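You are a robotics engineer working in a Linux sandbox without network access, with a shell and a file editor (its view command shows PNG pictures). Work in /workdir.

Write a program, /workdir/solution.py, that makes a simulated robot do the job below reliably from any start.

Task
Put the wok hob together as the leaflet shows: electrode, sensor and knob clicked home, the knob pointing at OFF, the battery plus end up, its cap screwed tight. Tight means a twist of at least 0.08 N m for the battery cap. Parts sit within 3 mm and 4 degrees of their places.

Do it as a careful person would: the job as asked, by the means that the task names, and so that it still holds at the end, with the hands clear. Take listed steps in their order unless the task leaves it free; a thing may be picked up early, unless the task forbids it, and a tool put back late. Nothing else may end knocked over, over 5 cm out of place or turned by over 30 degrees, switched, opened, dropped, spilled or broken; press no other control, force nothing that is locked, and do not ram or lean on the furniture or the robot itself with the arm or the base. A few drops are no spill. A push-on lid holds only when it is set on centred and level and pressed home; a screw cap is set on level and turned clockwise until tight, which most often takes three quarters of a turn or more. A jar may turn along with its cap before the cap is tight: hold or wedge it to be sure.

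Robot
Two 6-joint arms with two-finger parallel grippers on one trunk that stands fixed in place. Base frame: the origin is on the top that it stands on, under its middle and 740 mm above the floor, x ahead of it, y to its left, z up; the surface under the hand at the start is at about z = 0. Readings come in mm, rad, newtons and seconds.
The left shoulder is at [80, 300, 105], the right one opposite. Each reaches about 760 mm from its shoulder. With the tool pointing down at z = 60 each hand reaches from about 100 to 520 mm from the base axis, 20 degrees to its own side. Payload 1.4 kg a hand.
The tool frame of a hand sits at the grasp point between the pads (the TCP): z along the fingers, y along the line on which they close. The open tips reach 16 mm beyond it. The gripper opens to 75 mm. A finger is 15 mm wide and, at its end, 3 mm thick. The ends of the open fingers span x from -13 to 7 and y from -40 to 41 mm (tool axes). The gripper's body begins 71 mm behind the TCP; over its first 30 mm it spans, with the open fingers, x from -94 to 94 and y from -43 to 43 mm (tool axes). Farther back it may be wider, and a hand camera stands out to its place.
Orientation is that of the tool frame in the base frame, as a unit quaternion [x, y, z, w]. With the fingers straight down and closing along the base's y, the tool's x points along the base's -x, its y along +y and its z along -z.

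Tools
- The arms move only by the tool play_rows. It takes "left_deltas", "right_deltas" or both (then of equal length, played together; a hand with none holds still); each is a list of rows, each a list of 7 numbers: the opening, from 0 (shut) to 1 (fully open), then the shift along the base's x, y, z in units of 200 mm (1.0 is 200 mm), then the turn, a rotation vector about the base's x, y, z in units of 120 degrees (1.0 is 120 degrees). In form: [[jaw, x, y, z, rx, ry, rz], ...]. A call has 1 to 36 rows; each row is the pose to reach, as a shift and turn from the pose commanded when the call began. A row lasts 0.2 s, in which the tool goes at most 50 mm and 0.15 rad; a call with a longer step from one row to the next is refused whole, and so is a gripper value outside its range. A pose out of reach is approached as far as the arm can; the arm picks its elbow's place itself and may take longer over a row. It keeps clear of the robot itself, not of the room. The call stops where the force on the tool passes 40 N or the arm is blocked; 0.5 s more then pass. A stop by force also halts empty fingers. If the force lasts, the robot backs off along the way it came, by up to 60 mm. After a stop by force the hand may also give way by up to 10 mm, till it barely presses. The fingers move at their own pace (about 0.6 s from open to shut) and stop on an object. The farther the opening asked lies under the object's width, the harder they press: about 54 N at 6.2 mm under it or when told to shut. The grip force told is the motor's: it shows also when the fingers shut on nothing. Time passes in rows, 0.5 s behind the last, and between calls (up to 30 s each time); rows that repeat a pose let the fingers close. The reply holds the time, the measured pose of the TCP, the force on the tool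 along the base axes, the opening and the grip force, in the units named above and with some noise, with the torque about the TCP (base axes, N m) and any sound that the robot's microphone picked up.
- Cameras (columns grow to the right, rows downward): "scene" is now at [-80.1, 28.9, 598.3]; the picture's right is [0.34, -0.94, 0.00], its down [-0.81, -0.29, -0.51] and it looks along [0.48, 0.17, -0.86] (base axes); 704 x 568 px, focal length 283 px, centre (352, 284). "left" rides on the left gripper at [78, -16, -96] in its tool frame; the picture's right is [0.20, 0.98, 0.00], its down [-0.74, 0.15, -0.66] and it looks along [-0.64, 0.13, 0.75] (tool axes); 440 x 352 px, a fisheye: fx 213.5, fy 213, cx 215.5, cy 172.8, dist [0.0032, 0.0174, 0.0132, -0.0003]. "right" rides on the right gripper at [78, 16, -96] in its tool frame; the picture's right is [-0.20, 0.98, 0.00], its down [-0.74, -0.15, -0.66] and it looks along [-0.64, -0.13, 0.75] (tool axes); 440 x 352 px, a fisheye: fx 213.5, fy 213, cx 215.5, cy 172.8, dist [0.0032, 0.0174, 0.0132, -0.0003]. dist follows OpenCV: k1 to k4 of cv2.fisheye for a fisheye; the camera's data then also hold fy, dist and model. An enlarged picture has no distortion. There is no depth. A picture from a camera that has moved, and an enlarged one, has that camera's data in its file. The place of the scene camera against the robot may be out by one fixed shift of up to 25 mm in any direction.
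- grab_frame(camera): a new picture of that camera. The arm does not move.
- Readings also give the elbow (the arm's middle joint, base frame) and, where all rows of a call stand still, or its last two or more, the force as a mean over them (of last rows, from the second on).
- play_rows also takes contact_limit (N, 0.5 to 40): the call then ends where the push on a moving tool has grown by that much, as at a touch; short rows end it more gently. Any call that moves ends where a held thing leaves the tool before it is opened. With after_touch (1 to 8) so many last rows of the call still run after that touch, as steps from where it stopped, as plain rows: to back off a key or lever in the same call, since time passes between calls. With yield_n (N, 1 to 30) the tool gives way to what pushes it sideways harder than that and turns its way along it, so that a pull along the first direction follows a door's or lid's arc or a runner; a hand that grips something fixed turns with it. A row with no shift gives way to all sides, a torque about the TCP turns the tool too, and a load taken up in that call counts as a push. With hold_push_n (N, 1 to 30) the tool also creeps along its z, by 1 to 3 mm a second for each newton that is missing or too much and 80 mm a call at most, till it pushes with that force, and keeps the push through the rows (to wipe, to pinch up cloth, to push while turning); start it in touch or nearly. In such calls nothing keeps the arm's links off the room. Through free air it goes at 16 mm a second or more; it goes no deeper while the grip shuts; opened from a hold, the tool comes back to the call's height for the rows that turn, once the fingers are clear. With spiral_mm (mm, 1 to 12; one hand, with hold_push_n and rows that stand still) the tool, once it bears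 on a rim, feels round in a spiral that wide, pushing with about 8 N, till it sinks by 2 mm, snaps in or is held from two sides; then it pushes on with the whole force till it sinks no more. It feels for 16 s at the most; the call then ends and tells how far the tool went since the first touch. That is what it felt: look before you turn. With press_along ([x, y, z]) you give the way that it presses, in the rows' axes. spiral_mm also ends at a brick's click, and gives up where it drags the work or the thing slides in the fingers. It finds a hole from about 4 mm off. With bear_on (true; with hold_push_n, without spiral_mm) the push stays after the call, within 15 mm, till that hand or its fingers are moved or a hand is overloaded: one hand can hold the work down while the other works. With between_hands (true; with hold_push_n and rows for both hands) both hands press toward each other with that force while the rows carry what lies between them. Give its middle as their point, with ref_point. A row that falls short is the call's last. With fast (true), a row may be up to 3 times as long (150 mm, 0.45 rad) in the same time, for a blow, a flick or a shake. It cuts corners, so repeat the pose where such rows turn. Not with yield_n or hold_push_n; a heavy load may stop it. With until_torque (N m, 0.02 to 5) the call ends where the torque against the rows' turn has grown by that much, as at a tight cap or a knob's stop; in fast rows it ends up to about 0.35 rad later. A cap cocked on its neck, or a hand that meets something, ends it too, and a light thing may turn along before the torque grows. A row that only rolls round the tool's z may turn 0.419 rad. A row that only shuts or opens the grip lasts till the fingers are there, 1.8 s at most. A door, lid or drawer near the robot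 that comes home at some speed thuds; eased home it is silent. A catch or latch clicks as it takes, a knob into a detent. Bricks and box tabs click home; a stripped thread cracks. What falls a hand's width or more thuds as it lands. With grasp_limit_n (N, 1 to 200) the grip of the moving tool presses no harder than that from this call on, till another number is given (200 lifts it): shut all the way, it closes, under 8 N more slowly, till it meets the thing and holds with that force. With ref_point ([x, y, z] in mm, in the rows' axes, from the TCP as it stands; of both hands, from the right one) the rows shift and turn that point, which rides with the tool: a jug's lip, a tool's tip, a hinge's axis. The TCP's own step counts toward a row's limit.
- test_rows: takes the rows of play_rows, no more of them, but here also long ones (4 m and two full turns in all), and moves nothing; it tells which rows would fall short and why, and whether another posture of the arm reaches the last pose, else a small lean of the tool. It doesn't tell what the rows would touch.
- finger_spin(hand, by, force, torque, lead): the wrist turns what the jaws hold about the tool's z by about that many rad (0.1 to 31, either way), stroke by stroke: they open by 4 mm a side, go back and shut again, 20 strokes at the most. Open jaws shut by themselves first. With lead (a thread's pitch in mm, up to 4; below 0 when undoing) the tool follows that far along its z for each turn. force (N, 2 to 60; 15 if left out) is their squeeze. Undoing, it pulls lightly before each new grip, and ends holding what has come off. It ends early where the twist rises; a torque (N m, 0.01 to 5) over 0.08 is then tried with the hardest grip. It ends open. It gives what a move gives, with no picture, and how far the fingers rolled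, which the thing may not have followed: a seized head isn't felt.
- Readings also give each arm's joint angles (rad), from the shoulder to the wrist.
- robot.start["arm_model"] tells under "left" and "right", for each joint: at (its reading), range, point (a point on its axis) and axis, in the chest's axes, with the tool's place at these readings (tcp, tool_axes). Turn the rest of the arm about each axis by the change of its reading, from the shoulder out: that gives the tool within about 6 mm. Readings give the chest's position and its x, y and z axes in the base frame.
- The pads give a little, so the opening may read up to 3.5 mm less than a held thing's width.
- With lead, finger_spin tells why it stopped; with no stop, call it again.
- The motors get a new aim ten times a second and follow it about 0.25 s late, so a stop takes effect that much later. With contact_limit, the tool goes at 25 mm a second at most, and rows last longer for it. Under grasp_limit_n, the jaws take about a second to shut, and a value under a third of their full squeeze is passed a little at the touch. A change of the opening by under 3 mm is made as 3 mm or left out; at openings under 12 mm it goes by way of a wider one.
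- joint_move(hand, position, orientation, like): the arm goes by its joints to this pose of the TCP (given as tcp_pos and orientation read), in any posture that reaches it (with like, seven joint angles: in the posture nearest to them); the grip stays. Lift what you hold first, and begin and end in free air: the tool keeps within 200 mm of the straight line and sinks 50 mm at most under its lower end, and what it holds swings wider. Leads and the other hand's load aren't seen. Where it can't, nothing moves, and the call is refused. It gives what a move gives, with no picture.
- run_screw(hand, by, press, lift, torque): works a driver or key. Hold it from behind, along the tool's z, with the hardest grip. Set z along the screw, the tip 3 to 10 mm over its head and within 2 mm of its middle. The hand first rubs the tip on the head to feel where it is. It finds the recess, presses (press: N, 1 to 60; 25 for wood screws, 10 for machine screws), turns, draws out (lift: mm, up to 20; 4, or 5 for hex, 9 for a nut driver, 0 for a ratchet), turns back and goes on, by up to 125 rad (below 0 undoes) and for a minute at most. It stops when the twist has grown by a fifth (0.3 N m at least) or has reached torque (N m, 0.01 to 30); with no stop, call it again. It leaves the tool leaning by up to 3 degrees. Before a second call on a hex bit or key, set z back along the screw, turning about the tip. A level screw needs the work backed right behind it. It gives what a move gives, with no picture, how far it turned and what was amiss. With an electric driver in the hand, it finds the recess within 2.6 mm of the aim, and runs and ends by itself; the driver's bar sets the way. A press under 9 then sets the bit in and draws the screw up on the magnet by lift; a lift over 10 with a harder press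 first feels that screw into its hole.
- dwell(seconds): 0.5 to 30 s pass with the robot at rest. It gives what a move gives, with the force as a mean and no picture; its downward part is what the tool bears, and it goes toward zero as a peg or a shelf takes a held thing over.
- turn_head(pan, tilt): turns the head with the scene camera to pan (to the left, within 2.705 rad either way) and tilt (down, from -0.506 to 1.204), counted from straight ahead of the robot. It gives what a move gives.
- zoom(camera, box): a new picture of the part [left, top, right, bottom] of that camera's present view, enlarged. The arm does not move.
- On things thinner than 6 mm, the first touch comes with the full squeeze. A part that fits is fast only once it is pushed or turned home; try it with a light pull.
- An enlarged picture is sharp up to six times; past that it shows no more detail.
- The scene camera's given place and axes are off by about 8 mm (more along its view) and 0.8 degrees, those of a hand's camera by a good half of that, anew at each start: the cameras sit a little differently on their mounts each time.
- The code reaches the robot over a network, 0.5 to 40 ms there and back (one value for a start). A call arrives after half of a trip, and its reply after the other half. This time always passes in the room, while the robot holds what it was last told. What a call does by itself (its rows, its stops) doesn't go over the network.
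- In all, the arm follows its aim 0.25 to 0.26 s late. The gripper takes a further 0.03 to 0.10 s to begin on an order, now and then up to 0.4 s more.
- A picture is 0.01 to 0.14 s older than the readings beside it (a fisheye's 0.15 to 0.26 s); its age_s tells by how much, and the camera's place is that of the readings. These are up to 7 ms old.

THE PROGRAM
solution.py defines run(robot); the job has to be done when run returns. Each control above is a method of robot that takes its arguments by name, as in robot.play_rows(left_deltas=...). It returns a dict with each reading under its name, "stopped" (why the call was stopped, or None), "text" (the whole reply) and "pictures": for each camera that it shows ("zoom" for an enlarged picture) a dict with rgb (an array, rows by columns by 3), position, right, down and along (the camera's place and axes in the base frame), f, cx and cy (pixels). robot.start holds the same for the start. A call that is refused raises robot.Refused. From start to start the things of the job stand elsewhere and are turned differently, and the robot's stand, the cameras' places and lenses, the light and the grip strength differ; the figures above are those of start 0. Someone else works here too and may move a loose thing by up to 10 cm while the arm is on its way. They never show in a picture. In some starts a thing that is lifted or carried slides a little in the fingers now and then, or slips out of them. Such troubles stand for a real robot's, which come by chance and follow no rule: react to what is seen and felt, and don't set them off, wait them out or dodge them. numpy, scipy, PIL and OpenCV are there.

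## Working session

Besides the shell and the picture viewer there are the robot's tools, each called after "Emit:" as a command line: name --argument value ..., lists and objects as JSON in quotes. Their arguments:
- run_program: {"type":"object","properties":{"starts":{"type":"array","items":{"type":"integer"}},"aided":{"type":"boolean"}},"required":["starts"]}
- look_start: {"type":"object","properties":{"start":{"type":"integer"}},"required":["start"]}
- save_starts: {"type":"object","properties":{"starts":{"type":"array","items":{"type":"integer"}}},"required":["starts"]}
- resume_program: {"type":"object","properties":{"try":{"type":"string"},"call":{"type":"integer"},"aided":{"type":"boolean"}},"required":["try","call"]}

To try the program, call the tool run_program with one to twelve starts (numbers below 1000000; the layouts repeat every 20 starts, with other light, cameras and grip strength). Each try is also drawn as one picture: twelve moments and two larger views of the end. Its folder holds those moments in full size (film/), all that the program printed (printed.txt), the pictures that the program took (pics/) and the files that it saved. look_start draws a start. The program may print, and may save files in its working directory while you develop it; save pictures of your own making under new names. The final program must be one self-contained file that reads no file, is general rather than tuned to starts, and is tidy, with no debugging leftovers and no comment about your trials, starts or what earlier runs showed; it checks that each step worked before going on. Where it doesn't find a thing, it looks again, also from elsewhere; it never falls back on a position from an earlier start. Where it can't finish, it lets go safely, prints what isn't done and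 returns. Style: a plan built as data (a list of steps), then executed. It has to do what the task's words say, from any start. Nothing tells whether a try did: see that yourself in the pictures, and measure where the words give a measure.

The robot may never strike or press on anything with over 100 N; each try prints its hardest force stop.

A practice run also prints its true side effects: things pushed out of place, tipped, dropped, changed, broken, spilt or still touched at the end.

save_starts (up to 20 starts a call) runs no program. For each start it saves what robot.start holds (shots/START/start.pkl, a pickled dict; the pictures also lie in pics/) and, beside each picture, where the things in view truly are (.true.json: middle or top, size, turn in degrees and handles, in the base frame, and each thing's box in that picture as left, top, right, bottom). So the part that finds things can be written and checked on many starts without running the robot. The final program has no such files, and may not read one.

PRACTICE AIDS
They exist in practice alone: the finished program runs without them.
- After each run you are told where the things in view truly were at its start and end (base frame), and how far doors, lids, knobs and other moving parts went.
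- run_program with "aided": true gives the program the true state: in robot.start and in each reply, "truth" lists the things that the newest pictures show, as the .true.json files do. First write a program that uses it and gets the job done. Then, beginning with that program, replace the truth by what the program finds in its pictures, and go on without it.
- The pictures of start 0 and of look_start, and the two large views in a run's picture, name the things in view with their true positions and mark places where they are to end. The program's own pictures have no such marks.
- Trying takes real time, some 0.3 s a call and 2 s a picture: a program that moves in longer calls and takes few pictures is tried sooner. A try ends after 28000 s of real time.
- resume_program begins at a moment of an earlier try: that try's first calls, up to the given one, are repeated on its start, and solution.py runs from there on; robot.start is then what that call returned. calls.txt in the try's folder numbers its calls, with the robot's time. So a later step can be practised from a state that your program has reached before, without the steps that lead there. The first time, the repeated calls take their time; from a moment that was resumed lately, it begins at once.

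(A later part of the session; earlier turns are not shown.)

```bash
cd /workdir; sed -n 150,400p runs/012_start10/notes.txt | grep -v "measure knob" | cut -c1-200; echo ======; grep -v "measure \|bearings\|found" runs/012_start11/notes.txt | cut -c1-170 | sed -n 1,400p | grep -v "  h " | head -120
```

```text
[250s c214 v86] true (array([-101.,  -75.,  111.]), -90.0, 1, [97.0, 125.0]) [-100.03  -74.83  110.57] 0.10
[253s c215 v86]   h 14.77 14.14 [0.72 0.4 ] [-0.05 -0.03  0.05] [-0.4, -1.0, -0.9]
[254s c216 v86]   h 13.27 14.27 [-0.37 -0.16] [-0.26  0.13  0.13] [0.5, 0.9, -0.4]
[255s c217 v86]   h 11.77 12.81 [-0.29 -0.64] [-0.12  0.25  0.05] [-4.3, -3.9, -2.4]
[256s c218 v86]   h 10.27 12.27 [-0.79 -0.15] [-0.18  0.15  0.15] [0.2, 0.6, 0.6]
[257s c219 v86]   h 8.77 11.52 [-0.37 -0.52] [-0.14  0.12  0.08] [0.1, 0.1, -0.7]
[258s c220 v86]   h 7.27 10.07 [-0.21 -0.8 ] [-0.14  0.22  0.03] [0.2, 0.2, 0.6]
[260s c221 v86]   h 5.77 8.14 [-0.14 -0.68] [-0.22  0.28  0.02] [2.2, 1.5, 1.8]
[262s c222 v86]   h 2.77 4.66 [-0.48 -0.41] [-0.26  0.32  0.07] [0.7, 1.6, 0.6]
[264s c223 v86]   h -0.23 2.41 [-0.67 -0.28] [-0.27  0.34  0.09] [1.0, 1.1, 2.6]
[265s c224 v86]   h -3.23 2.30 [-0.85 -0.24] [-0.32  0.4   0.13] [1.4, 3.8, 3.9]
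[268s c225 v86]   F 2 [ 0.39  0.39  2.1   0.1  -0.21 -0.05] [-0.5, -0.7, 1.9] [0.03, -0.05, 0.01]
[271s c226 v86]   F 4 [ 0.11  0.37  1.84  0.06 -0.22  0.12] [0.1, -1.0, 4.6] [0.03, 0.03, -0.01]
[273s c227 v86]   F 6 [ 0.58 -0.01  1.47  0.02 -0.17  0.01] [1.3, -0.5, 6.2] [0.0, 0.08, 0.01]
[276s c228 v86]   F 8 [ 0.43  0.04  1.33  0.06 -0.09  0.01] [-0.2, -0.5, 7.2] [0.07, -0.02, 0.03]
[278s c229 v86]   F 8 [ 0.55 -0.04  1.28  0.05 -0.1  -0.  ] [-0.3, 0.0, 7.4] [0.05, 0.02, -0.04]
[281s c230 v86]   F 9 [ 0.51 -0.19  1.11  0.   -0.07 -0.01] [-0.8, -0.3, 8.7] [0.06, -0.05, -0.01]
[284s c231 v86]   F 12 [-0.01  0.22  0.84 -0.05 -0.04  0.1 ] [0.2, 1.5, 11.6] [0.04, 0.02, 0.02]
[286s c232 v86]   F 15 [-0.31 -0.07  0.55 -0.15  0.05  0.1 ] [0.1, -0.1, 14.2] [0.1, -0.03, 0.02]
[289s c233 v86]   F 18 [-0.69  0.08 -0.   -0.21  0.12  0.15] [1.2, 0.2, 18.5] [0.07, 0.0, 0.01]
[292s c234 v86]    > play_rows None ['heard: snap']
[292s c234 v86]   F 21 [-0.64 -0.2  -1.06 -0.29  0.21  0.11] [1.5, 0.1, 20.4] [0.27, 0.12, 0.05]
[292s c234 v86] CLICK True
[302s c240 v88] PUT knob [ 0.49  0.95  0.14 -0.51] (array([-100.,  -75.,   95.]), -90.0, 0, [82.0, 109.0])
[305s c242 v90] battery cap cost 2.21 [('L', 0, 30, 0.6, '')]
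[311s c246 v92] measure battery cap [90, 91] 0.86 [0.9  0.93] [137, 40] x [0.52 0.3  0.14] [-0.04  0.39 -0.  ] cam [-0.12  0.01  0.34] hob [0.7 0.6]
[311s c246 v92] true (array([-120.,  428.,   13.]), -50.0, 0, [0.0, 25.0]) [-119.26  428.56   12.52]
[312s c247 v92] settle 1 [-0.43  0.33 -1.17] [-0.07  0.16 -0.12]
[313s c249 v92] settle 2 [-0.2   0.31 -0.52] [-0.03  0.13 -0.17]
[314s c250 v92] grip 28.60 54.20 [0.9, 0.4, 0.8]
[318s c253 v94] measure battery cap [92, 93] 0.78 [0.89 0.67] [96, 33] x [-0.37  0.5   0.16] [ 0.14 -0.07 -0.  ] cam [-0.32 -0.46 -0.95] hob [0.5  0.68]
[318s c253 v94] true (array([-122.,  427.,   44.]), -50.0, 0, [32.0, 57.0]) [-120.94  428.07   44.4 ] 0.42
[326s c255 v94] settle 1 [-0.14 -1.29 -2.35] [-0.23 -0.02  0.17]
[327s c257 v96] measure battery cap [94, 95] 0.75 [0.95 0.52] [84, 46] x [0.31 0.12 1.13] [-0.02  0.04  0.  ] cam [ 0.36  0.75 -0.81] hob [0.66 0.93]
[327s c257 v96] true (array([-100.,   77.,  115.]), -16.0, 1, [102.0, 128.0]) [-99.33  76.62 115.83] 0.29
[334s c264 v96] settle 7 [0.09 0.27 0.56] [ 0.04 -0.06 -0.12]
[336s c266 v98] measure battery cap [96, 97] 0.76 [0.85 0.7 ] [89, 50] x [-1.63  0.34 -0.76] [-0.06 -0.04  0.  ] cam [-0.09 -1.74 -0.45] hob [0.58 0.96]
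[336s c266 v98] true (array([-102.,   74.,   97.]), -16.0, 0, [85.0, 110.0]) [-101.71   75.07   97.08] 0.10
[339s c270 v98] settle 4 [ 0.11  0.22 -0.05] [ 0.08 -0.02 -0.02]
[341s c272 v100] measure battery cap [98, 99] 0.78 [0.9 0.7] [89, 50] x [-0.15 -1.04  0.12] [-0.07  0.05  0.  ] cam [-0.84  0.32 -0.05] hob [0.95 0.97]
[341s c272 v100] true (array([-100.,   74.,   99.]), -16.0, 0, [86.0, 111.0]) [-100.25   73.75   98.57] 0.16
[346s c278 v100] settle 6 [-0.08 -0.14  0.31] [-0.13 -0.02  0.02]
[347s c280 v102] measure battery cap [100, 101] 0.77 [0.89 0.67] [89, 45] x [0.13 0.65 0.13] [-0.01  0.01  0.  ] cam [ 0.61  0.08 -0.15] hob [1.   0.96]
[347s c280 v102] true (array([-100.,   76.,   98.]), -16.0, 1, [85.0, 111.0]) [-99.79  75.77  98.21] 0.13
[353s c287 v102] settle 7 [-0.13 -0.27 -0.07] [ 0.13 -0.13 -0.09]
[353s c287 v102] HOVER
[354s c288 v102]   h 12.57 13.98 [-0.18  0.58] [ 0.19 -0.02 -0.05] [-0.1, -0.6, 0.1]
[355s c289 v102]   h 11.07 12.96 [-0.22  0.34] [ 0.17 -0.06 -0.02] [1.1, 0.3, 1.2]
[356s c290 v102]   h 9.57 11.23 [-0.08  0.39] [ 0.16 -0.05 -0.06] [-0.6, 1.5, 0.4]
[357s c291 v102]   h 8.07 10.19 [-0.09  0.13] [ 0.19 -0.03 -0.03] [-0.1, -0.4, 0.4]
[358s c292 v102]   h 6.57 7.67 [0.47 0.53] [ 0.17 -0.09 -0.01] [-0.7, 1.3, -0.2]
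[359s c293 v102]   h 3.57 5.74 [-0.04 -0.01] [ 0.19 -0.01 -0.11] [0.1, -0.6, 1.1]
[361s c294 v102]   h 0.57 4.65 [-0.03  0.36] [ 0.31  0.05 -0.01] [2.2, -0.9, 2.3]
[363s c295 v102]   h -2.43 4.45 [0.14 0.71] [ 0.29  0.04 -0.01] [3.2, -0.9, 3.1]
[365s c297 v104] measure battery cap [102, 103] 0.77 [0.88 0.67] [97, 42] x [0.11 1.31 0.16] [-0.04 -0.02  0.  ] cam [ 1.08 -0.14 -0.3 ] hob [0.   0.93]
[365s c297 v104] true (array([-100.,   75.,   89.]), -16.0, 0, [76.0, 101.0]) [-100.04   75.67   89.  ] 0.33
[365s c297 v104] cap [-0.03  0.6   4.6  -0.32 -0.06  0.01]
[369s c298 v104]   F 4 [-0.04  0.45  4.58 -0.15 -0.06 -0.06] [-0.9, 1.9, 2.7] [-0.25, 0.0, 0.02]
[370s c300 v106] measure battery cap [104, 105] 0.74 [0.8  0.73] [96, 44] x [0.   0.2  0.06] [-0.08 -0.07  0.  ] cam [ 0.22 -0.07 -0.08] hob [0.   0.92]
[370s c300 v106] true (array([-100.,   75.,   89.]), -16.0, 0, [76.0, 101.0]) [-100.06   75.68   89.04] 0.26
[370s c300 v106] cap [-0.03  0.63  4.64 -0.23 -0.13 -0.06]
[370s c300 v106] wall in calls 338.78 cpu 33.59
======
[9s c5 v1] hob 0.92 [0.39, 0.36, 0.38, 0.54, 0.35, 0.35, 0.27, 0.2, 0.3, 0.9, 0.89, 0.89, 0.42, 0.37, 0.29]
[10s c7 v3] scene [0.92 0.86 0.88] [-0.5  -0.32 -0.47] [-0.02  0.05 -0.02] [363.26 231.95   0.  ]
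[35s c28 v17] errors [ 4.81  5.43 -1.53] [ 0.24 -0.48  0.16 -0.08 -0.16  0.59  2.28 -2.3  -1.89  0.04  0.03  0.03  0.28  0.35  0.23] [-0.32 -1.14 -2.12] [-0.21 -0.12  0.4
[63s c50 v31] errors [-23.08   1.55   2.36] [-0.45 -0.52 -0.29 -0.14 -0.17  0.14 -2.75 -0.14  0.71  0.04  0.03  0.03  0.32  0.37  0.32] [ 0.43 -0.46 -0.15] [0.52 0.05 0.2
[111s c92 v66] collar cost 3.86 [('L', 38, 47.4, 2.2, '')]
[115s c95 v68] true (array([-55., 405.,  14.]), 33.0, 27, [-4.0, 33.0]) [-54.85 405.46  15.24]
[116s c97 v68] settle 2 [-0.11 -0.3  -1.24] [0.16 0.24 0.02]
[119s c104 v68] settle 7 [0.11 0.48 0.55] [ 0.08 -0.11  0.11]
[120s c105 v68] grip 44.70 53.10 [1.9, 4.4, 0.4]
[123s c108 v70] true (array([-56., 406.,  48.]), 36.0, 26, [29.0, 66.0]) [-55.64 406.78  48.22] 25.80
[131s c110 v70] settle 1 [ 0.16 -0.72 -1.31] [-0.04  0.01 -0.31]
[132s c112 v72] true (array([-100.,  -76.,  109.]), -96.0, 1, [104.0, 114.0]) [-98.86 -75.15 109.04] 1.10
[133s c113 v72] settle 1 [-0.07  0.06 -0.73] [-0.04  0.13 -0.07]
[134s c115 v74] true (array([-100.,  -75.,  102.]), -96.0, 0, [97.0, 107.0]) [-99.88 -74.33 102.38] 0.23
[134s c116 v74] settle 1 [-0.18 -0.14 -0.7 ] [0.25 0.   0.02]
[135s c118 v76] true (array([-100.,  -75.,  102.]), -96.0, 0, [97.0, 106.0]) [-99.48 -75.01 102.03] 0.38
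[154s c138 v78] PUT collar [0.69 0.16 0.25 0.  ] (array([-100.,  -76.,   77.]), -96.0, 0, [72.0, 81.0])
[156s c140 v80] battery cost 1.48 [('L', 23, 14, 0.9, '')]
[159s c143 v82] true (array([-197., -378.,   25.]), -69.0, 0, [0.0, 51.0]) [-196.77 -378.34   25.25]
[160s c146 v82] settle 3 [ 0.41  0.49 -0.17] [0.15 0.12 0.03]
[163s c153 v82] settle 7 [-0.02  0.35 -0.12] [ 0.14 -0.27 -0.02]
[164s c154 v82] grip 12.50 53.40 [0.5, -2.2, 0.7]
[167s c157 v84] true (array([-199., -376.,   55.]), -69.0, 1, [29.0, 80.0]) [-198.66 -376.74   53.75] 0.96
[173s c159 v84] settle 1 [-0.25  0.25 -1.78] [ 0.24 -0.46  0.22]
[174s c161 v86] true (array([-102.,   74.,  122.]), 31.0, 2, [97.0, 148.0]) [-101.42   74.59  122.72] 0.86
[176s c164 v86] settle 3 [ 0.08 -0.26  0.58] [-0.03 -0.02  0.14]
[177s c166 v88] true (array([-100.,   75.,  112.]), 31.0, 2, [87.0, 138.0]) [-99.72  75.64 111.88] 0.43
[200s c184 v88]   F 2 [ 0.05  0.22  2.24  0.08 -0.51  0.1 ] [-3.3, -0.3, 3.3] [0.1, -0.01, 0.0]
[203s c185 v88]   F 4 [-0.09  0.37  2.13 -0.06 -0.48  0.16] [-2.4, -1.1, 5.3] [0.09, 0.0, 0.03]
[205s c186 v88]   F 6 [-0.49 -0.64  2.1  -0.06 -0.44  0.05] [-0.8, 1.0, 8.6] [0.01, 0.15, -0.07]
[207s c187 v88]   F 8 [-0.89 -0.15  1.65  0.01 -0.32 -0.2 ] [-3.4, 0.7, 10.1] [0.05, 0.06, -0.04]
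[209s c188 v88]   F 8 [-0.84  0.28  1.76  0.01 -0.34 -0.08] [-2.0, -0.6, 10.1] [0.06, 0.08, 0.01]
[216s c194 v90] PUT battery [ 0.24 -2.02  0.92  0.  ] (array([-100.,   75.,   67.]), 30.0, 0, [42.0, 93.0])
[312s c285 v161] knob cost 3.35 [('L', -7, 38, 1.4, '')]
[315s c288 v163] TROUBLE the knob is not where it was
[338s c315 v188] knob cost 3.33 [('L', -15, 38, 1.1, '')]
[343s c318 v190] true (array([-215.,  162.,   13.]), -73.0, 0, [0.0, 27.0]) [-216.17  161.65   13.58]
[344s c320 v190] settle 2 [ 0.39 -0.47 -0.07] [-0.07 -0.   -0.14]
[344s c321 v190] settle 1 [-0.08 -0.14 -0.56] [ 0.09 -0.   -0.1 ]
[346s c322 v190] grip 36.70 53.20 [-0.6, 1.3, 0.9]
[350s c325 v192] true (array([-216.,  160.,   45.]), -73.0, 1, [31.0, 59.0]) [-216.32  158.98   47.26] 5.64
[357s c327 v192] settle 1 [-0.22 -0.75 -1.55] [-0.04  0.41  0.13]
[360s c329 v194] true (array([-100.,  -74.,  118.]), -91.0, 1, [104.0, 131.0]) [-99.46 -73.55 117.68] 1.25
[368s c337 v194] settle 8 [-0.26 -0.91 -0.54] [-0.12  0.05 -0.1 ]
[372s c339 v196] true (array([-100.,  -75.,  111.]), -91.0, 1, [97.0, 124.0]) [-100.02  -74.94  110.2 ] 1.99
[383s c347 v196]   F 3 [ 0.32  1.08  7.83 -0.02 -0.17  0.2 ] [0.7, -1.0, 1.1] [0.02, 0.03, -0.01]
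[385s c348 v196]   F 2 [ 0.27  0.83  6.54  0.   -0.14  0.14] [0.1, -0.4, 0.4] [-0.01, 0.03, 0.0]
[387s c349 v196]   F 4 [ 0.41  1.2   3.62  0.1  -0.17  0.19] [0.3, -0.9, 2.0] [0.01, 0.03, 0.01]
[390s c350 v196]   F 6 [ 0.25  0.87  0.86  0.26 -0.31  0.07] [3.0, 0.5, 5.7] [0.06, 0.01, -0.04]
[392s c351 v196]   F 8 [ 0.66  1.59  0.48  0.36 -0.32  0.02] [0.8, -0.9, 7.2] [0.08, 0.13, 0.02]
[395s c352 v196]   F 8 [ 0.43  1.16  0.28  0.23 -0.29  0.05] [1.8, 0.0, 8.8] [0.08, 0.06, 0.03]
[397s c353 v196]   F 9 [ 0.35  1.13  0.17  0.26 -0.22  0.15] [0.6, -0.3, 8.8] [0.12, 0.06, 0.0]
[399s c354 v196]   F 12 [ 0.5   1.66 -0.35  0.37 -0.22  0.02] [0.5, -0.8, 11.8] [0.08, 0.18, 0.01]
[402s c355 v196]   F 15 [ 0.38  1.7  -0.74  0.39 -0.21 -0.01] [-0.3, 0.6, 15.3] [0.06, 0.11, 0.0]
[405s c356 v196]   F 18 [ 0.3   2.01 -1.3   0.48 -0.21  0.01] [0.2, -0.2, 17.5] [0.05, 0.16, -0.03]
[407s c357 v196]    > play_rows None ['heard: snap']
[407s c357 v196]   F 21 [ 0.48  2.12 -2.43  0.55 -0.21 -0.01] [1.2, 0.0, 20.6] [0.17, 0.45, -0.05]
[407s c357 v196] CLICK True
[416s c363 v198] PUT knob [0.34 0.44 1.31 0.03] (array([-100.,  -75.,   95.]), -90.0, 0, [82.0, 109.0])
[417s c365 v200] battery cap cost 1.34 [('L', 0, 30, 0.6, '')]
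[421s c368 v202] true (array([-175.,  299.,   13.]), -67.0, 0, [0.0, 25.0]) [-174.02  299.81   12.52]
[423s c372 v202] settle 4 [0.48 0.32 0.65] [ 0.12 -0.2   0.07]
[424s c374 v202] settle 2 [ 0.03  0.53 -0.37] [ 0.02 -0.14  0.06]
[425s c375 v202] grip 28.90 53.10 [-0.3, 0.8, 0.8]
[428s c378 v204] true (array([-176.,  299.,   41.]), -67.0, 0, [29.0, 54.0]) [-174.3   298.42   41.11] 0.36
[434s c380 v204] settle 1 [ 0.95  0.06 -1.46] [ 0.03 -0.05  0.11]
[435s c382 v206] true (array([-100.,   76.,  115.]), -83.0, 0, [103.0, 128.0]) [-100.21   76.16  115.45] 0.24
[442s c390 v206] settle 8 [-0.72  0.09 -0.87] [ 0.04  0.3  -0.03]
[443s c392 v208] true (array([-99.,  74.,  99.]), -83.0, 0, [86.0, 112.0]) [-99.32  73.86  99.5 ] 0.11
[449s c400 v208] settle 8 [0.76 0.24 0.3 ] [ 0.16 -0.01  0.04]
[450s c402 v210] true (array([-101.,   75.,   98.]), -83.0, 0, [85.0, 111.0]) [-100.6    74.56   98.3 ] 0.24
[456s c409 v210] settle 7 [ 0.04 -0.15 -0.12] [-0.08 -0.04 -0.04]
[457s c411 v212] true (array([-100.,   75.,   98.]), -83.0, 0, [85.0, 111.0]) [-100.18   75.41   98.17] 0.07
[457s c411 v212] HOVER
[466s c419 v214] true (array([-99.,  75.,  96.]), -83.0, 1, [83.0, 108.0]) [-98.81  75.39  95.84] 0.62
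[466s c419 v214] cap [ 1.32  0.42 11.44  0.15 -0.6  -0.13]
[469s c420 v214]   F 4 [ 1.37  0.37 11.21  0.13 -0.51 -0.12] [-0.6, 1.0, 3.8] [-0.04, 0.03, 0.0]
[470s c422 v216] true (array([-99.,  75.,  96.]), -83.0, 1, [83.0, 108.0]) [-98.81  75.41  95.79] 0.53
[470s c422 v216] cap [ 1.3   0.42 11.39  0.05 -0.53 -0.13]
[470s c422 v216] wall in calls 418.98 cpu 54.73
```

```bash
cd /workdir; cat src/a_geom.py src/b_shapes.py src/d_arm.py
```

```text
"""Assembles the wok hob: finds each part with the cameras, carries it to its seat and checks it there."""
import itertools
from dataclasses import dataclass, field, replace

import cv2
import numpy as np
from scipy.linalg import block_diag
from scipy.spatial import ConvexHull
from scipy.spatial.transform import Rotation

# ---------------------------------------------------------------- poses (mm, rad)

DEG = np.pi / 180
X, Y, Z = np.eye(3)
norm = np.linalg.norm


def unit(v):
    v = np.asarray(v, float)
    return v / (norm(v, axis=-1, keepdims=True) + 1e-12)


def rot(vector):
    return cv2.Rodrigues(np.asarray(vector, float))[0]


def rotvec(R):
    v = np.array([R[2, 1] - R[1, 2], R[0, 2] - R[2, 0], R[1, 0] - R[0, 1]]) / 2
    s, c = norm(v), (R[0, 0] + R[1, 1] + R[2, 2] - 1) / 2
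    if c < -0.99:
        return Rotation.from_matrix(R).as_rotvec()
    return v if s < 1e-9 else v * np.arctan2(s, c) / s


def pose(R=None, p=(0, 0, 0)):
    T = np.eye(4)
    if R is not None:
        T[:3, :3] = R
    T[:3, 3] = p
    return T


def inv(T):
    return pose(T[:3, :3].T, -T[:3, :3].T @ T[:3, 3])


def apply(T, points):
    return np.asarray(points, float) @ T[:3, :3].T + T[:3, 3]


def nudge(v):
    """The pose made of the shift v[:3] and the turn v[3:]."""
    return pose(rot(v[3:6]), v[:3])


def moved(T, shift=(0, 0, 0), turn=(0, 0, 0)):
    """T shifted along, and turned in place about, the outer frame's axes."""
    return pose(rot(turn) @ T[:3, :3], T[:3, 3] + shift)


def gap(A, B):
    """The shift and turn with which moved() takes A to B."""
    return np.concatenate([B[:3, 3] - A[:3, 3], rotvec(B[:3, :3] @ A[:3, :3].T)])


def swing(a, b):
    """The smallest turn that takes direction a to direction b."""
    axis = np.cross(a, b)
    angle = np.arctan2(norm(axis), np.dot(a, b))
    return unit(axis if norm(axis) > 1e-9 else np.cross(a, [0.6, 0.8, 0.01])) * angle


def wrap(angle, period=2 * np.pi):
    return (angle + period / 2) % period - period / 2


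def first(pair):
    return pair[0]


def heading(v):
    return np.arctan2(v[1], v[0])


# ---------------------------------------------------------------- solids

def straight_edge(p, q, count, outline):
    return p + np.outer((np.arange(count) + 0.5) / count, q - p), np.tile(unit(q - p), (count, 1)), np.full(count, outline)


class Lathe:
    """A solid of revolution about an upright axis, given by its outline of (radius, height) corners."""

    def __init__(self, outline, paint, at=(0, 0)):
        self.outline, self.paint = np.array(outline, float), paint
        self.at = np.array([at[0], at[1], 0.0])
        (self.r0, self.z0), (self.r1, self.z1) = self.outline.T, np.roll(self.outline, -1, 0).T
        self.flat = np.abs(self.z1 - self.z0) < 1e-6
        self.wall = ~self.flat & (self.r0 + self.r1 > 0)
        faces = unit(np.stack([self.z1 - self.z0, self.r0 - self.r1], 1))
        self.rims = [(r, z, np.array(pair)) for (r, z), *pair in zip(self.outline, faces, np.roll(faces, 1, 0)) if r]
        self.centre = self.at + Z * (self.z0.min() + self.z0.max()) / 2
        self.reach = np.hypot(self.r0.max(), np.ptp(self.z0) / 2)

    def edges(self, eye, count):
        """Points and directions of the edges seen from eye, and whether each is on an outline or only a crease."""
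        found, eye = [], eye - self.at
        for r, z, faces in self.rims:
            a = np.linspace(0, 2 * np.pi, max(10, count(2 * np.pi * r)), endpoint=False)
            facing = faces @ [eye[0] * np.cos(a) + eye[1] * np.sin(a) - r, eye[2] - z + 0 * a] > 0
            outline = facing[0] != facing[1]
            if faces[0] @ faces[1] > 0.85:
                a, outline = a[outline], outline[outline]
            found.append((np.stack([r * np.cos(a), r * np.sin(a), z + 0 * a], 1) + self.at,
                          np.stack([-np.sin(a), np.cos(a), 0 * a], 1), outline))
        for r0, z0, r1, z1 in zip(*(v[self.wall] for v in (self.r0, self.z0, self.r1, self.z1))):
            c = (r0 + (r1 - r0) * (eye[2] - z0) / (z1 - z0)) / (norm(eye[:2]) + 1e-9)
            n = count(np.hypot(r1 - r0, z1 - z0) * (abs(c) < 0.98))
            for side in (-1, 1) if n else ():
                a = heading(eye) + side * np.arccos(np.clip(c, -1, 1))
                p, q = (self.at + (r * np.cos(a), r * np.sin(a), z) for r, z in ((r0, z0), (r1, z1)))
                found.append(straight_edge(p, q, n, True))
        return found

    def hit(self, eye, rays):
        """How far each ray goes until it meets the solid."""
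        o, dz = eye - self.at, rays[:, 2:]
        dd, od, oo = (rays[:, :2] ** 2).sum(1)[:, None], (rays[:, :2] @ o[:2])[:, None], o[:2] @ o[:2]
        with np.errstate(all='ignore'):
            r0, r1 = self.r0[self.flat], self.r1[self.flat]
            t = (self.z0[self.flat] - o[2]) / dz
            r = np.sqrt(oo + 2 * t * od + t * t * dd)
            found = [np.where((t > 0) & ((r - r0) * (r - r1) <= 0), t, np.inf)]
            r0, z0, r1, z1 = (v[self.wall] for v in (self.r0, self.z0, self.r1, self.z1))
            slope = (r1 - r0) / (z1 - z0)
            here = r0 + slope * (o[2] - z0)
            a, b = dd - (slope * dz) ** 2, od - here * slope * dz
            root = np.sqrt(b * b - a * (oo - here ** 2))
            for t in ((-b - root) / a, (-b + root) / a):
                z = o[2] + t * dz
                found.append(np.where((t > 0) & ((z - z0) * (z - z1) <= 0), t, np.inf))
        return np.hstack(found).min(1)

    def distance(self, points):
        """Distance of points from the surface, below zero inside."""
        r, z = norm(points[:, :2] - self.at[:2], axis=1)[:, None], points[:, 2:]
        real = self.flat | self.wall
        r0, z0, dr, dz = self.r0[real], self.z0[real], (self.r1 - self.r0)[real], (self.z1 - self.z0)[real]
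        s = np.clip(((r - r0) * dr + (z - z0) * dz) / (dr * dr + dz * dz), 0, 1)
        near = np.sqrt(((r - r0 - s * dr) ** 2 + (z - z0 - s * dz) ** 2).min(1))
        crossed = ((z0 > z) != (z0 + dz > z)) & (r < r0 + dr * (z - z0) / (dz + 1e-12))
        return np.where(crossed.sum(1) % 2, -near, near)

    def skin(self, spacing):
        """Points spread over the surface."""
        points = []
        for p, q in zip(self.outline, np.roll(self.outline, -1, 0)):
            for r, z in np.linspace(p, q, int(norm(q - p) / spacing * (p[0] + q[0] > 0)) + 1, endpoint=False):
                a = np.linspace(0, 2 * np.pi, int(2 * np.pi * r / spacing) + 1 + 3 * (r > 2), endpoint=False)
                points.append(np.stack([r * np.cos(a), r * np.sin(a), z + 0 * a], 1))
        return np.vstack(points) + self.at


class Block:
    """A convex solid, given by its corners."""

    def __init__(self, corners, paint):
        self.corners, self.paint = np.array(corners, float), paint
        hull = ConvexHull(self.corners)
        self.planes = np.unique(hull.equations.round(6), axis=0)
        self.ridges = [(*self.corners[np.intersect1d(hull.simplices[i], hull.simplices[j])], hull.equations[[i, j], :3])
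                       for i, row in enumerate(hull.neighbors) for j in row
                       if i < j and hull.equations[i, :3] @ hull.equations[j, :3] < 0.97]
        self.centre = self.corners.mean(0)
        self.reach = norm(self.corners - self.centre, axis=1).max()

    def edges(self, eye, count):
        return [straight_edge(p, q, max(1, count(norm(q - p))), np.prod(faces @ (eye - p)) < 0)
                for p, q, faces in self.ridges]

    def hit(self, eye, rays):
        slope = rays @ self.planes[:, :3].T + 1e-12
        t = -(self.planes[:, :3] @ eye + self.planes[:, 3]) / slope
        enter, leave = np.where(slope < 0, t, -np.inf).max(1), np.where(slope > 0, t, np.inf).min(1)
        return np.where((enter < leave) & (enter > 0), enter, np.inf)

    def distance(self, points):
        return (points @ self.planes[:, :3].T + self.planes[:, 3]).max(1)

    def skin(self, spacing):
        points = [self.corners] + [edge[0] for edge in self.edges(Z, lambda length: int(length / spacing))]
        for a, b, c in self.corners[ConvexHull(self.corners).simplices]:
            n = int(2 * max(norm(b - a), norm(c - a)) / spacing) + 1
            points.append([a + (i * (b - a) + j * (c - a)) / n for i in range(n) for j in range(n - i)])
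        return np.vstack(points)


def box(xs, ys, zs, paint, T=np.eye(4)):
    return Block(apply(T, list(itertools.product(xs, ys, zs))), paint)


def skin(solids, spacing):
    """Points over the outside of some solids, about spacing apart."""
    points = np.vstack([s.skin(spacing) for s in solids])
    points = points[np.min([s.distance(points) for s in solids], 0) > -0.5]
    kept = []
    while len(points):
        kept.append(points[0])
        points = points[norm(points - points[0], axis=1) > 0.7 * spacing]
    return np.array(kept)


def distance(things, points, enough):
    """Distance of each point from the nearest solid, told up to enough; things is a list of (solids, pose)."""
    flat = points.reshape(-1, 3)
    result, squares = np.full(len(flat), float(enough)), (flat * flat).sum(1)
    for solids, T in things:
        for solid in solids:
            c = apply(T, solid.centre)
            near = np.flatnonzero(squares - 2 * (flat @ c) < (solid.reach + enough) ** 2 - c @ c)
            if len(near):
                result[near] = np.minimum(result[near], solid.distance(apply(inv(T), flat[near])))
    return result.reshape(points.shape[:-1])


def cast(things, eye, rays):
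    """Depth and number of the first solid along each ray; things is a list of (solids, pose)."""
    depth, which = np.full(len(rays), np.inf), np.full(len(rays), -1)
    for number, (solid, T) in enumerate((s, T) for solids, T in things for s in solids):
        to = apply(T, solid.centre) - eye
        beyond = to @ to - solid.reach ** 2
        near = np.flatnonzero(rays @ to > (np.sqrt(beyond) if beyond > 0 else -np.inf))
        if len(near):
            t = solid.hit(apply(inv(T), eye), rays[near] @ T[:3, :3])
            closer = t < depth[near]
            depth[near[closer]], which[near[closer]] = t[closer], number
    return depth, which


# ---------------------------------------------------------------- the hob, its parts and the gripper
# The world frame is the hob's: on the table under the middle of the case, x toward its back, y to the left.

WORLD = np.eye(4)
BURNER, SPINDLE, WELL = (35.25, 0), (-100, -75), (-100, 75)
WHITE_SOCKET, BRASS_SOCKET = (-10.8, 44.05), (-10.8, -44.05)


def tube(inner, outer, low, high, paint, at=(0, 0), bevel=0.0):
    top = [(outer, high - bevel), (outer - bevel, high)] if bevel else [(outer, high)]
    top += [(inner + bevel, high), (inner, high - bevel)] if bevel and inner else [(inner, high)]
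    return Lathe([(inner, low), (outer, low), *top], paint, at)


HOB = [box((-138, 138), (-125, 125), (26.2, 72), 'cream'),
       tube(0, 83.2, 72, 78, 'steel', BURNER, 3.2),
       tube(15.4, 23, 78, 92, 'steel', BURNER, 0.6),
       tube(3.7, 8, 78, 88, 'white', WHITE_SOCKET, 0.6),
       tube(4.7, 8, 78, 88, 'brass', BRASS_SOCKET, 0.6),
       tube(0, 4, 72, 94, 'brass', SPINDLE, 1),
       tube(7.7, 10.75, 72, 83, 'black', WELL, 0.6)]
BOARD = [box((-154.7, 155), (-400, 400), (0, 11.7), 'wood'), box((-143, -107), (-385, -235), (12, 26), 'wood')]
UNDER_BOARD = [box((-154.7, 155), (-400, 400), (-60, 12), None)]
HOLDER_HOLES = ((-125, -255, 17), (-125, -310, 17), (-125, -365, 12))
KEEP_CLEAR = [box((225, 600), (-900, 900), (0, 290), None), box((340, 600), (-1200, 1200), (0, 900), None),
              box((-150, 170), (-640, -400), (0, 82), None), box((-110, 130), (-620, -415), (0, 120), None),
              box((-115, 170), (455, 640), (0, 45), None), box((-250, 400), (630, 1100), (0, 90), None)]

ELECTRODE = [Lathe([(0, 0), (2.5, 0), (3.5, 1), (3.5, 9), (6.2, 9), (6.2, 25), (4, 29), (0, 29)], 'white'),
             tube(0, 1.2, 29, 35, 'steel', bevel=0.7)]
SENSOR = [Lathe([(0, 0), (3.5, 0), (4.5, 1), (4.5, 9), (6.5, 9), (6.5, 22), (0, 22)], 'brass'),
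          Lathe([(0, 22), (3, 22), (3, 31), (1, 37), (0, 37)], 'copper')]
BURNER_HEAD = [Lathe([(0, 0), (13.5, 0), (15, 1.5), (15, 14), (48, 14), (48, 19), (34.3, 19), (34.3, 21.2), (32.2, 23.5),
                      (0, 23.5)], 'steel'), tube(10.4, 16, 23.5, 40, 'steel', bevel=0.6)]
FLAME_RING = [tube(35, 48, 0, 14, 'brass', bevel=0.6)]
RING_COVER = [Lathe([(30, 0), (33.5, 0), (34.4, 0.9), (34.4, 6.6), (50, 6.6), (50, 13.8), (49.4, 14.4), (30.6, 14.4),
                     (30, 13.8)], 'black')]
CROWN = [Lathe([(0, 0), (8.5, 0), (10, 1.5), (10, 10), (19, 10), (19, 21.4), (18.4, 22), (13, 22), (12.4, 21.4),
                (12.4, 13.7), (0, 13.7)], 'brass')]
CROWN_COVER = [Lathe([(0, 0), (10.5, 0), (12, 1.5), (12, 7), (21, 7), (21, 14), (0, 16)], 'black')]
COLLAR = [tube(4.4, 23.7, 0, 8.9, 'red', bevel=0.6)]
BATTERY = [tube(0, 7, 0, 37, 'green'), tube(6.9, 7, 37, 49.3, 'copper'), tube(0, 6.9, 37, 49.3, 'green'),
           tube(0, 2.7, 49.3, 50.5, 'steel')]
KNOB = [tube(0, 19, 0, 15, 'black', bevel=3.1), box((-16.5, 16.5), (-5, 5), (15, 26.2), 'black'),
        box((1, 15), (-3, 3), (26.2, 26.6), 'white')]
CAP = [Lathe([(11.2, 0), (15, 0), (15, 23.7), (14.1, 24.8), (0, 24.8), (0, 22), (11.2, 22)], 'black')]
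WOK_STAND = [tube(85, 93, 0, 13.5, 'black')] + [
    box(radii, (-3.15, 3.15), heights, 'black', pose(rot(Z * angle * DEG)))
    for angle in (45, 135, 225, 315) for radii, heights in (((86, 93.4), (13.5, 61.8)), ((40.2, 93.4), (61.8, 73.7)))]

# A finger's cross-sections along the tool's z: z, span in x, span in y from the pad outward.
FINGER_SECTIONS = ((15.7, (-6.5, 5), (0, 2)), (-15, (-34, 5), (0, 6.5)), (-30, (-50, 5), (1, 13)),
                   (-53, (-90, 5), (3, 23.5)), (-68, (-92, 5), (3, 23.5)))
FINGER = [Block([(x, y, z) for z, xs, ys in pair for x in xs for y in ys], 'black')
          for pair in zip(FINGER_SECTIONS, FINGER_SECTIONS[1:])]
PALM = [box((-94, 7), (-48, 48), (-97, -66), 'black'), tube(0, 31, -195, -97, 'black', (-44, 0))]
CAMERA_CASE = box((-14, 14), (-14, 14), (-29, -1), 'black')
FULL_OPENING = 75.0


def finger_poses(opening):
    return pose(p=Y * opening / 2), pose(np.diag([1, -1, 1]), -Y * opening / 2)


# ---------------------------------------------------------------- arms

class Trouble(Exception):
    """A step that didn't work out."""


def link(axis, angle, shift):
    """Poses that shift and then turn about one of their own axes, for an array of angles."""
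    T = np.zeros(np.shape(angle) + (4, 4))
    i, j = (axis + 1) % 3, (axis + 2) % 3
    T[..., axis, axis] = T[..., 3, 3] = 1
    T[..., i, i] = T[..., j, j] = np.cos(angle)
    T[..., j, i], T[..., i, j], T[..., :3, 3] = np.sin(angle), -np.sin(angle), shift
    return T


def place(frames, points):
    """The points as carried by each of many frames."""
    return np.asarray(points, float) @ np.swapaxes(frames[..., :3, :3], -1, -2) + frames[..., None, :3, 3]


class Kinematics:
    """An arm's links, and the errors between its readings and its true pose, learnt from its camera's views."""

    JOINTS, AXES = [0, 1, 3, 4, 5, 6], (2, 1, 1, 1, 0, 2)
    SHOULDER, UPPER, FORE, WRIST, TOOL = (20, 0, 105), 264, (-60, 0, 245.1), 74.1, np.array([44.1, 0, 166.25])
    MASSES = ((1, 1.47, (0, 0, 132)), (2, 0.98, (-30, 0, 122)), (3, 0.47, (-28, 0, 52)), (4, 0.4, (0, 0, 35)),
              (5, 0.75, (9, 0, 71)))
    BASE, ZERO, SAG, MOUNT = (slice(i, i + 6) for i in range(0, 24, 6))

    def __init__(self, hand, start):
        self.hand, self.side = hand, 1 if hand == 'right' else -1
        model = start['arm_model'][hand]
        self.low, self.high = np.array(model['range'])[self.JOINTS].T
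        self.foot = np.array([*model['point'][0][:2], 0.0])
        self.signs = np.array([self.side, 1, 1, 1, self.side, self.side])
        self.told_mount = inv(self.told_pose(start)) @ View(start['pictures'][hand], hand).told
        self.stand = self.trim = np.eye(4)
        self.usual = np.zeros(24)
        self.usual[self.SAG] = np.array([0.04, 0.04, 0.02, 0.25, 0.25, 0.25]) * DEG
        self.doubt = np.diag(np.r_[20, 20, 4, np.array([0.5, 0.8, 1, 0.7, 0.6, 1, 3, 2, 1.5]) * DEG,
                                   np.array([0.01, 0.03, 0.05, 0.15, 0.2, 0.2]) * DEG,
                                   5, 5, 5, np.full(3, 0.7 * DEG)] ** 2)
        self.errors, self.spread, self.fixes = self.usual.copy(), self.doubt, []

    def told_pose(self, reading):
        return pose(Rotation.from_quat(reading[self.hand + '_orientation']).as_matrix(), reading[self.hand + '_tcp_pos'])

    def chain(self, q, T=np.eye(4)):
        """The frames of the six links and of the tool, for one or many sets of joint angles."""
        angles = (q - [0, 0, 0, 0, np.pi / 2, 0]) * self.signs
        frames = []
        for i, shift in enumerate((self.foot, self.SHOULDER, Z * self.UPPER, self.FORE, Z * self.WRIST, 0)):
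            T = T @ link(self.AXES[i], angles[..., i], shift)
            frames.append(T)
        return frames + [T @ pose(p=self.TOOL)]

    def jacobian(self, frames):
        axes = np.array([f[:3, a] for f, a in zip(frames, self.AXES)]) * self.signs[:, None]
        return np.vstack([np.cross(axes, [frames[6][:3, 3] - f[:3, 3] for f in frames[:6]]).T, axes.T])

    def weight_torque(self, q):
        frames, torque = self.chain(q), np.zeros(np.shape(q))
        for k, mass, centre in self.MASSES:
            centre = place(frames[k], [centre])[..., 0, :]
            for i in range(1, k + 1):
                arm, axis = centre - frames[i][..., :3, 3], frames[i][..., :3, self.AXES[i]]
                torque[..., i] += 0.00981 * mass * (arm[..., 0] * axis[..., 1] - arm[..., 1] * axis[..., 0])
        return torque * self.signs

    def base(self, errors=None):
        """The robot's base frame in the world, as this arm has it."""
        errors = self.errors if errors is None else errors
        return self.trim @ self.stand @ pose(p=self.foot) @ nudge(errors[self.BASE]) @ pose(p=-self.foot)

    def frames(self, q, errors=None, torque=None):
        """The true frames in the world for joint angles as read."""
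        errors = self.errors if errors is None else errors
        torque = self.weight_torque(q) if torque is None else torque
        return self.chain(q + errors[self.ZERO] + errors[self.SAG] * torque, self.base(errors))

    def mount(self, errors=None):
        return self.told_mount @ nudge((self.errors if errors is None else errors)[self.MOUNT])

    def ideal_joints(self, T):
        R = T[..., :3, :3]
        wrist = T[..., :3, 3] - R @ self.TOOL - self.foot
        yaw = np.arctan2(wrist[..., 1], wrist[..., 0])
        R = link(2, -yaw, 0)[..., :3, :3] @ R
        pitch = np.arctan2(R[..., 0, 2], R[..., 2, 2]) % (2 * np.pi)
        out = np.hypot(wrist[..., 0], wrist[..., 1]) - self.SHOULDER[0] - self.WRIST * np.sin(pitch)
        up = wrist[..., 2] - self.SHOULDER[2] - self.WRIST * np.cos(pitch)
        fore = norm(self.FORE)
        with np.errstate(invalid='ignore'):
            bend = np.arccos((out ** 2 + up ** 2 - self.UPPER ** 2 - fore ** 2) / (2 * self.UPPER * fore))
        lift = np.arctan2(out, up) - np.arctan2(fore * np.sin(bend), self.UPPER + fore * np.cos(bend))
        elbow = bend - np.arctan2(self.FORE[0], self.FORE[2])
        angles = [yaw, lift, elbow, pitch - lift - elbow, -np.arcsin(np.clip(R[..., 1, 2], -1, 1)),
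                  np.arctan2(R[..., 1, 0], R[..., 1, 1])]
        return np.stack(angles, -1) * self.signs + [0, 0, 0, 0, np.pi / 2, 0]

    def joints(self, T):
        """The readings at which the tool truly has the world pose T; not a number where it is out of reach."""
        q = self.ideal_joints(inv(self.base()) @ T) - self.errors[self.ZERO]
        return q - self.errors[self.SAG] * self.weight_torque(q)

    def slack(self, q):
        """How far the arm is from its joints' stops, from a straight elbow and from having its wrist over its foot."""
        low = np.maximum(self.low, [-9, -9, 0.45, -9, 0.25, -9])
        high = np.minimum(self.high, [9, 9, 9, 9, np.pi - 0.25, 9])
        pitch = np.cumsum(q[..., 1:4], -1)
        out = np.sin(pitch) @ [self.UPPER, self.FORE[2], self.WRIST] + np.cos(pitch[..., 1]) * self.FORE[0]
        return np.nan_to_num(np.minimum(np.minimum(q - low, high - q).min(-1), (out - 55) / 150), nan=-1.0)

    def camera_slopes(self, q):
        """The camera's poses at the joint angles q, and how they change, in their own frames, with each error."""
        torque = self.weight_torque(q)
        poses = [self.frames(q, e, torque)[6] @ self.mount(e) for e in self.errors + 1e-6 * np.eye(25, 24, -1)]
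        change = np.linalg.inv(poses[0]) @ np.array(poses[1:]) / 1e-6
        return poses[0], np.moveaxis(change[..., (0, 1, 2, 2, 0, 1), (3, 3, 3, 1, 2, 0)], 0, -1)

    def learn(self):
        """Fits the errors to all camera poses measured so far; poses that disagree with the rest count less."""
        q, seen, weights = (np.array(v) for v in zip(*self.fixes))
        stiffness, self.trim = np.linalg.inv(self.doubt), np.eye(4)
        for turn in range(4):
            poses, J = self.camera_slopes(q)
            miss = np.array([gap(np.eye(4), inv(a) @ b) for a, b in zip(poses, seen)])
            trust = 1 / (1 + (turn > 1) * np.einsum('ni,nij,nj->n', miss, weights, miss) / 20)
            JW = np.swapaxes(J, 1, 2) @ (weights * trust[:, None, None])
            self.spread = np.linalg.inv(stiffness + (JW @ J).sum(0))
            self.errors = self.errors + self.spread @ (np.einsum('nij,nj->i', JW, miss)
                                                       - stiffness @ (self.errors - self.usual))


class Arm(Kinematics):
    """An arm's state, its bulk and its moves."""

    # Balls that cover the links: link, first centre, last centre, number, radius.
    LINK_BALLS = ((0, (5, 0, 25), (15, 0, 105), 3, 47), (1, (0, 0, 50), (0, 0, 170), 4, 30),
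                  (1, (0, 0, 210), (0, 0, 264), 2, 48), (2, (-55, 0, 55), (-60, 0, 245), 6, 37),
                  (3, (-65, 0, 35), (-70, 0, 74), 2, 42), (5, (0, 0, 0), (0, 0, 50), 3, 34))

    STIFFNESS = np.array([80, 80, 80, 10, 10, 10]) * 1000.0     # N mm a radian

    def __init__(self, link_to, hand, start):
        super().__init__(hand, start)
        self.link = link_to
        self.aim, self.jaw = self.told_pose(start), FULL_OPENING
        self.load, self.bias = None, np.zeros(6)
        self.radii = np.concatenate([[r] * n for *_, n, r in self.LINK_BALLS])
        self.skins = {}
        for fine, tip, rest in ((True, 4, 12), (False, 14, 26)):
            stalk = np.linspace((-20, 0, -135), apply(self.told_mount, -12 * Z), 7)
            self.skins[fine] = (np.vstack([skin(FINGER[:1], tip), skin(FINGER[1:], rest)]),
                                np.vstack([skin(PALM[:1], 1.4 * rest), stalk,
                                           apply(self.told_mount, skin([CAMERA_CASE], rest))]))

    def read(self, name):
        return self.link.reading[f'{self.hand}_{name}']

    @property
    def opening(self):
        return float(self.read('opening'))

    @property
    def q(self):
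        """The joint angles as read, sharpened by the finer reading of the tool's place."""
        q = np.array(self.read('joint angles'))[self.JOINTS]
        frames = self.chain(q)
        J, weight = self.jacobian(frames), np.repeat([0.1, 0.0007], 3) ** -2
        miss = gap(frames[6], self.told_pose(self.link.reading))
        return q + np.linalg.solve(J.T @ (J * weight[:, None]) + np.eye(6) / 0.0004 ** 2, J.T @ (weight * miss))

    @property
    def tool(self):
        return self.frames(self.q)[6]

    def balls(self, frames):
        return np.concatenate([place(frames[k], np.linspace(a, b, n)) for k, a, b, n, _ in self.LINK_BALLS], -2)

    def hand_points(self, opening, fine):
        finger, rest = self.skins[fine]
        return np.vstack([apply(T, finger) for T in finger_poses(opening)] + [rest])

    def gripper(self, tool):
        return [(FINGER, tool @ T) for T in finger_poses(self.opening)] + [(PALM, tool)]

    def bulk(self):
        """The arm as things that hide others from a camera."""
        frames = self.frames(self.q)
        things = [([CAMERA_CASE], frames[6] @ self.mount())] + self.gripper(frames[6])
        for k, a, b, _, r in self.LINK_BALLS[:-1]:
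            way = np.subtract(b, a)
            things.append(([tube(0, 0.9 * r, -0.7 * r, norm(way) + 0.7 * r, None)],
                           frames[k] @ pose(rot(swing(Z, unit(way))), a)))
        return things

    def play(self, poses, **options):
        """Plays tool poses given in the frame of the readings. Tells why the arm was stopped, if it was."""
        for i in range(0, len(poses), 36):
            rows = [[self.jaw / FULL_OPENING, *gap(self.aim, T) / np.repeat([200, 120 * DEG], 3)]
                    for T in poses[i:i + 36]]
            reply = self.link.call('play_rows', **{self.hand + '_deltas': np.array(rows).tolist()}, **options)
            if reply['stopped']:
                self.aim = self.told_pose(reply)
                return reply['stopped']
            self.aim = poses[i:i + 36][-1]
        return None

    def follow(self, corners, pace=1.0, rest=1, **options):
        """Goes straight, in joint angles, through the corners, easing in and out."""
        corners = np.array([self.ideal_joints(self.aim), *corners])
        if not np.isfinite(corners[0]).all():
            corners[0] = self.q
        way = np.vstack([np.linspace(a, b, 24, endpoint=False) for a, b in zip(corners, corners[1:])] + [corners[-1]])
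        poses = self.chain(way)[6]
        steps = [gap(a, b) for a, b in zip(poses, poses[1:])]
        rows = np.cumsum([0] + [max(norm(s[:3]) / 42, norm(s[3:]) / 0.13) / pace + 1e-9 for s in steps])
        count = int(np.ceil(rows[-1] + min(rows[-1], 2)))
        speed = np.minimum(np.minimum(np.arange(count), np.arange(count)[::-1]) + 1, 3)
        marks = np.cumsum(speed) / speed.sum() * rows[-1]
        poses = list(self.chain(np.stack([np.interp(marks, rows, a) for a in way.T], 1))[6])
        return self.play(poses + poses[-1:] * rest, **options)

    def give(self, q, force=(0, 0, 0)):
        """How far the soft joints have to be aimed past q to bear the load and to push with the force."""
        frames, wrench = self.frames(q), np.r_[force, 0, 0, 0]
        if self.load is not None:
            lever = frames[6][:3, :3] @ apply(self.load.in_hand, self.load.middle)
            wrench = wrench + self.load.weight * np.r_[Z, np.cross(lever, Z)]
        return self.jacobian(frames).T @ wrench / self.STIFFNESS

    def steer(self, tool, force=(0, 0, 0), rest=0, stride=10.0):
        """Goes straight to a nearby world pose of the tool, leaning on what it meets there with the given force."""
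        q = self.joints(tool)
        if self.slack(q) < -0.01:
            raise Trouble(f'the {self.hand} arm is at the end of its reach')
        q = np.clip(q + self.bias + self.give(q, force), self.low + 0.005, self.high - 0.005)
        way = gap(self.aim, self.chain(q)[6])
        count = int(max(norm(way[:3]), 200 * norm(way[3:])) / stride) + 1
        poses = [moved(self.aim, *np.split(way * i / count, 2)) for i in range(1, count + 1)]
        return self.play(poses + poses[-1:] * rest)

    def correct(self, miss, point):
        """Takes a miss (shift of the point, turn) into the bias with which the arm is steered."""
        frames = self.frames(self.q)
        shift = miss[:3] + np.cross(miss[3:], frames[6][:3, 3] - point)
        self.bias = self.bias + np.linalg.solve(self.jacobian(frames), np.r_[shift, miss[3:]])

    def settle(self, goal, held=np.eye(4), within=(0.5, 1.0), tries=8):
        """Brings the frame held, which rides on the tool, to goal, within so many mm sideways and upward.

        Tells what is left of the miss. It doesn't go on pushing against something that is in the way."""
        misses = []
        for _ in range(tries):
            self.steer(goal @ inv(held))
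            miss = gap(self.tool @ held, goal)
            if norm(miss[:2]) < within[0] and abs(miss[2]) < within[1] and norm(miss[3:]) < DEG:
                break
            misses.append(miss[:3])
            if len(misses) > 2 and norm(sum(misses[-3:])) > 12 and norm(misses[-1]) > 0.75 * norm(misses[-3]):
                break
            self.correct(0.6 * miss * min(1, 10 / norm(miss[:3])), goal[:3, 3])
        note('settle', _ + 1, miss[:3], miss[3:] / DEG)  # dev
        return miss[:3]

    def grip(self, opening, **options):
        self.jaw = float(np.clip(opening, 0, FULL_OPENING))
        return self.play([self.aim] * 2, **options)
```

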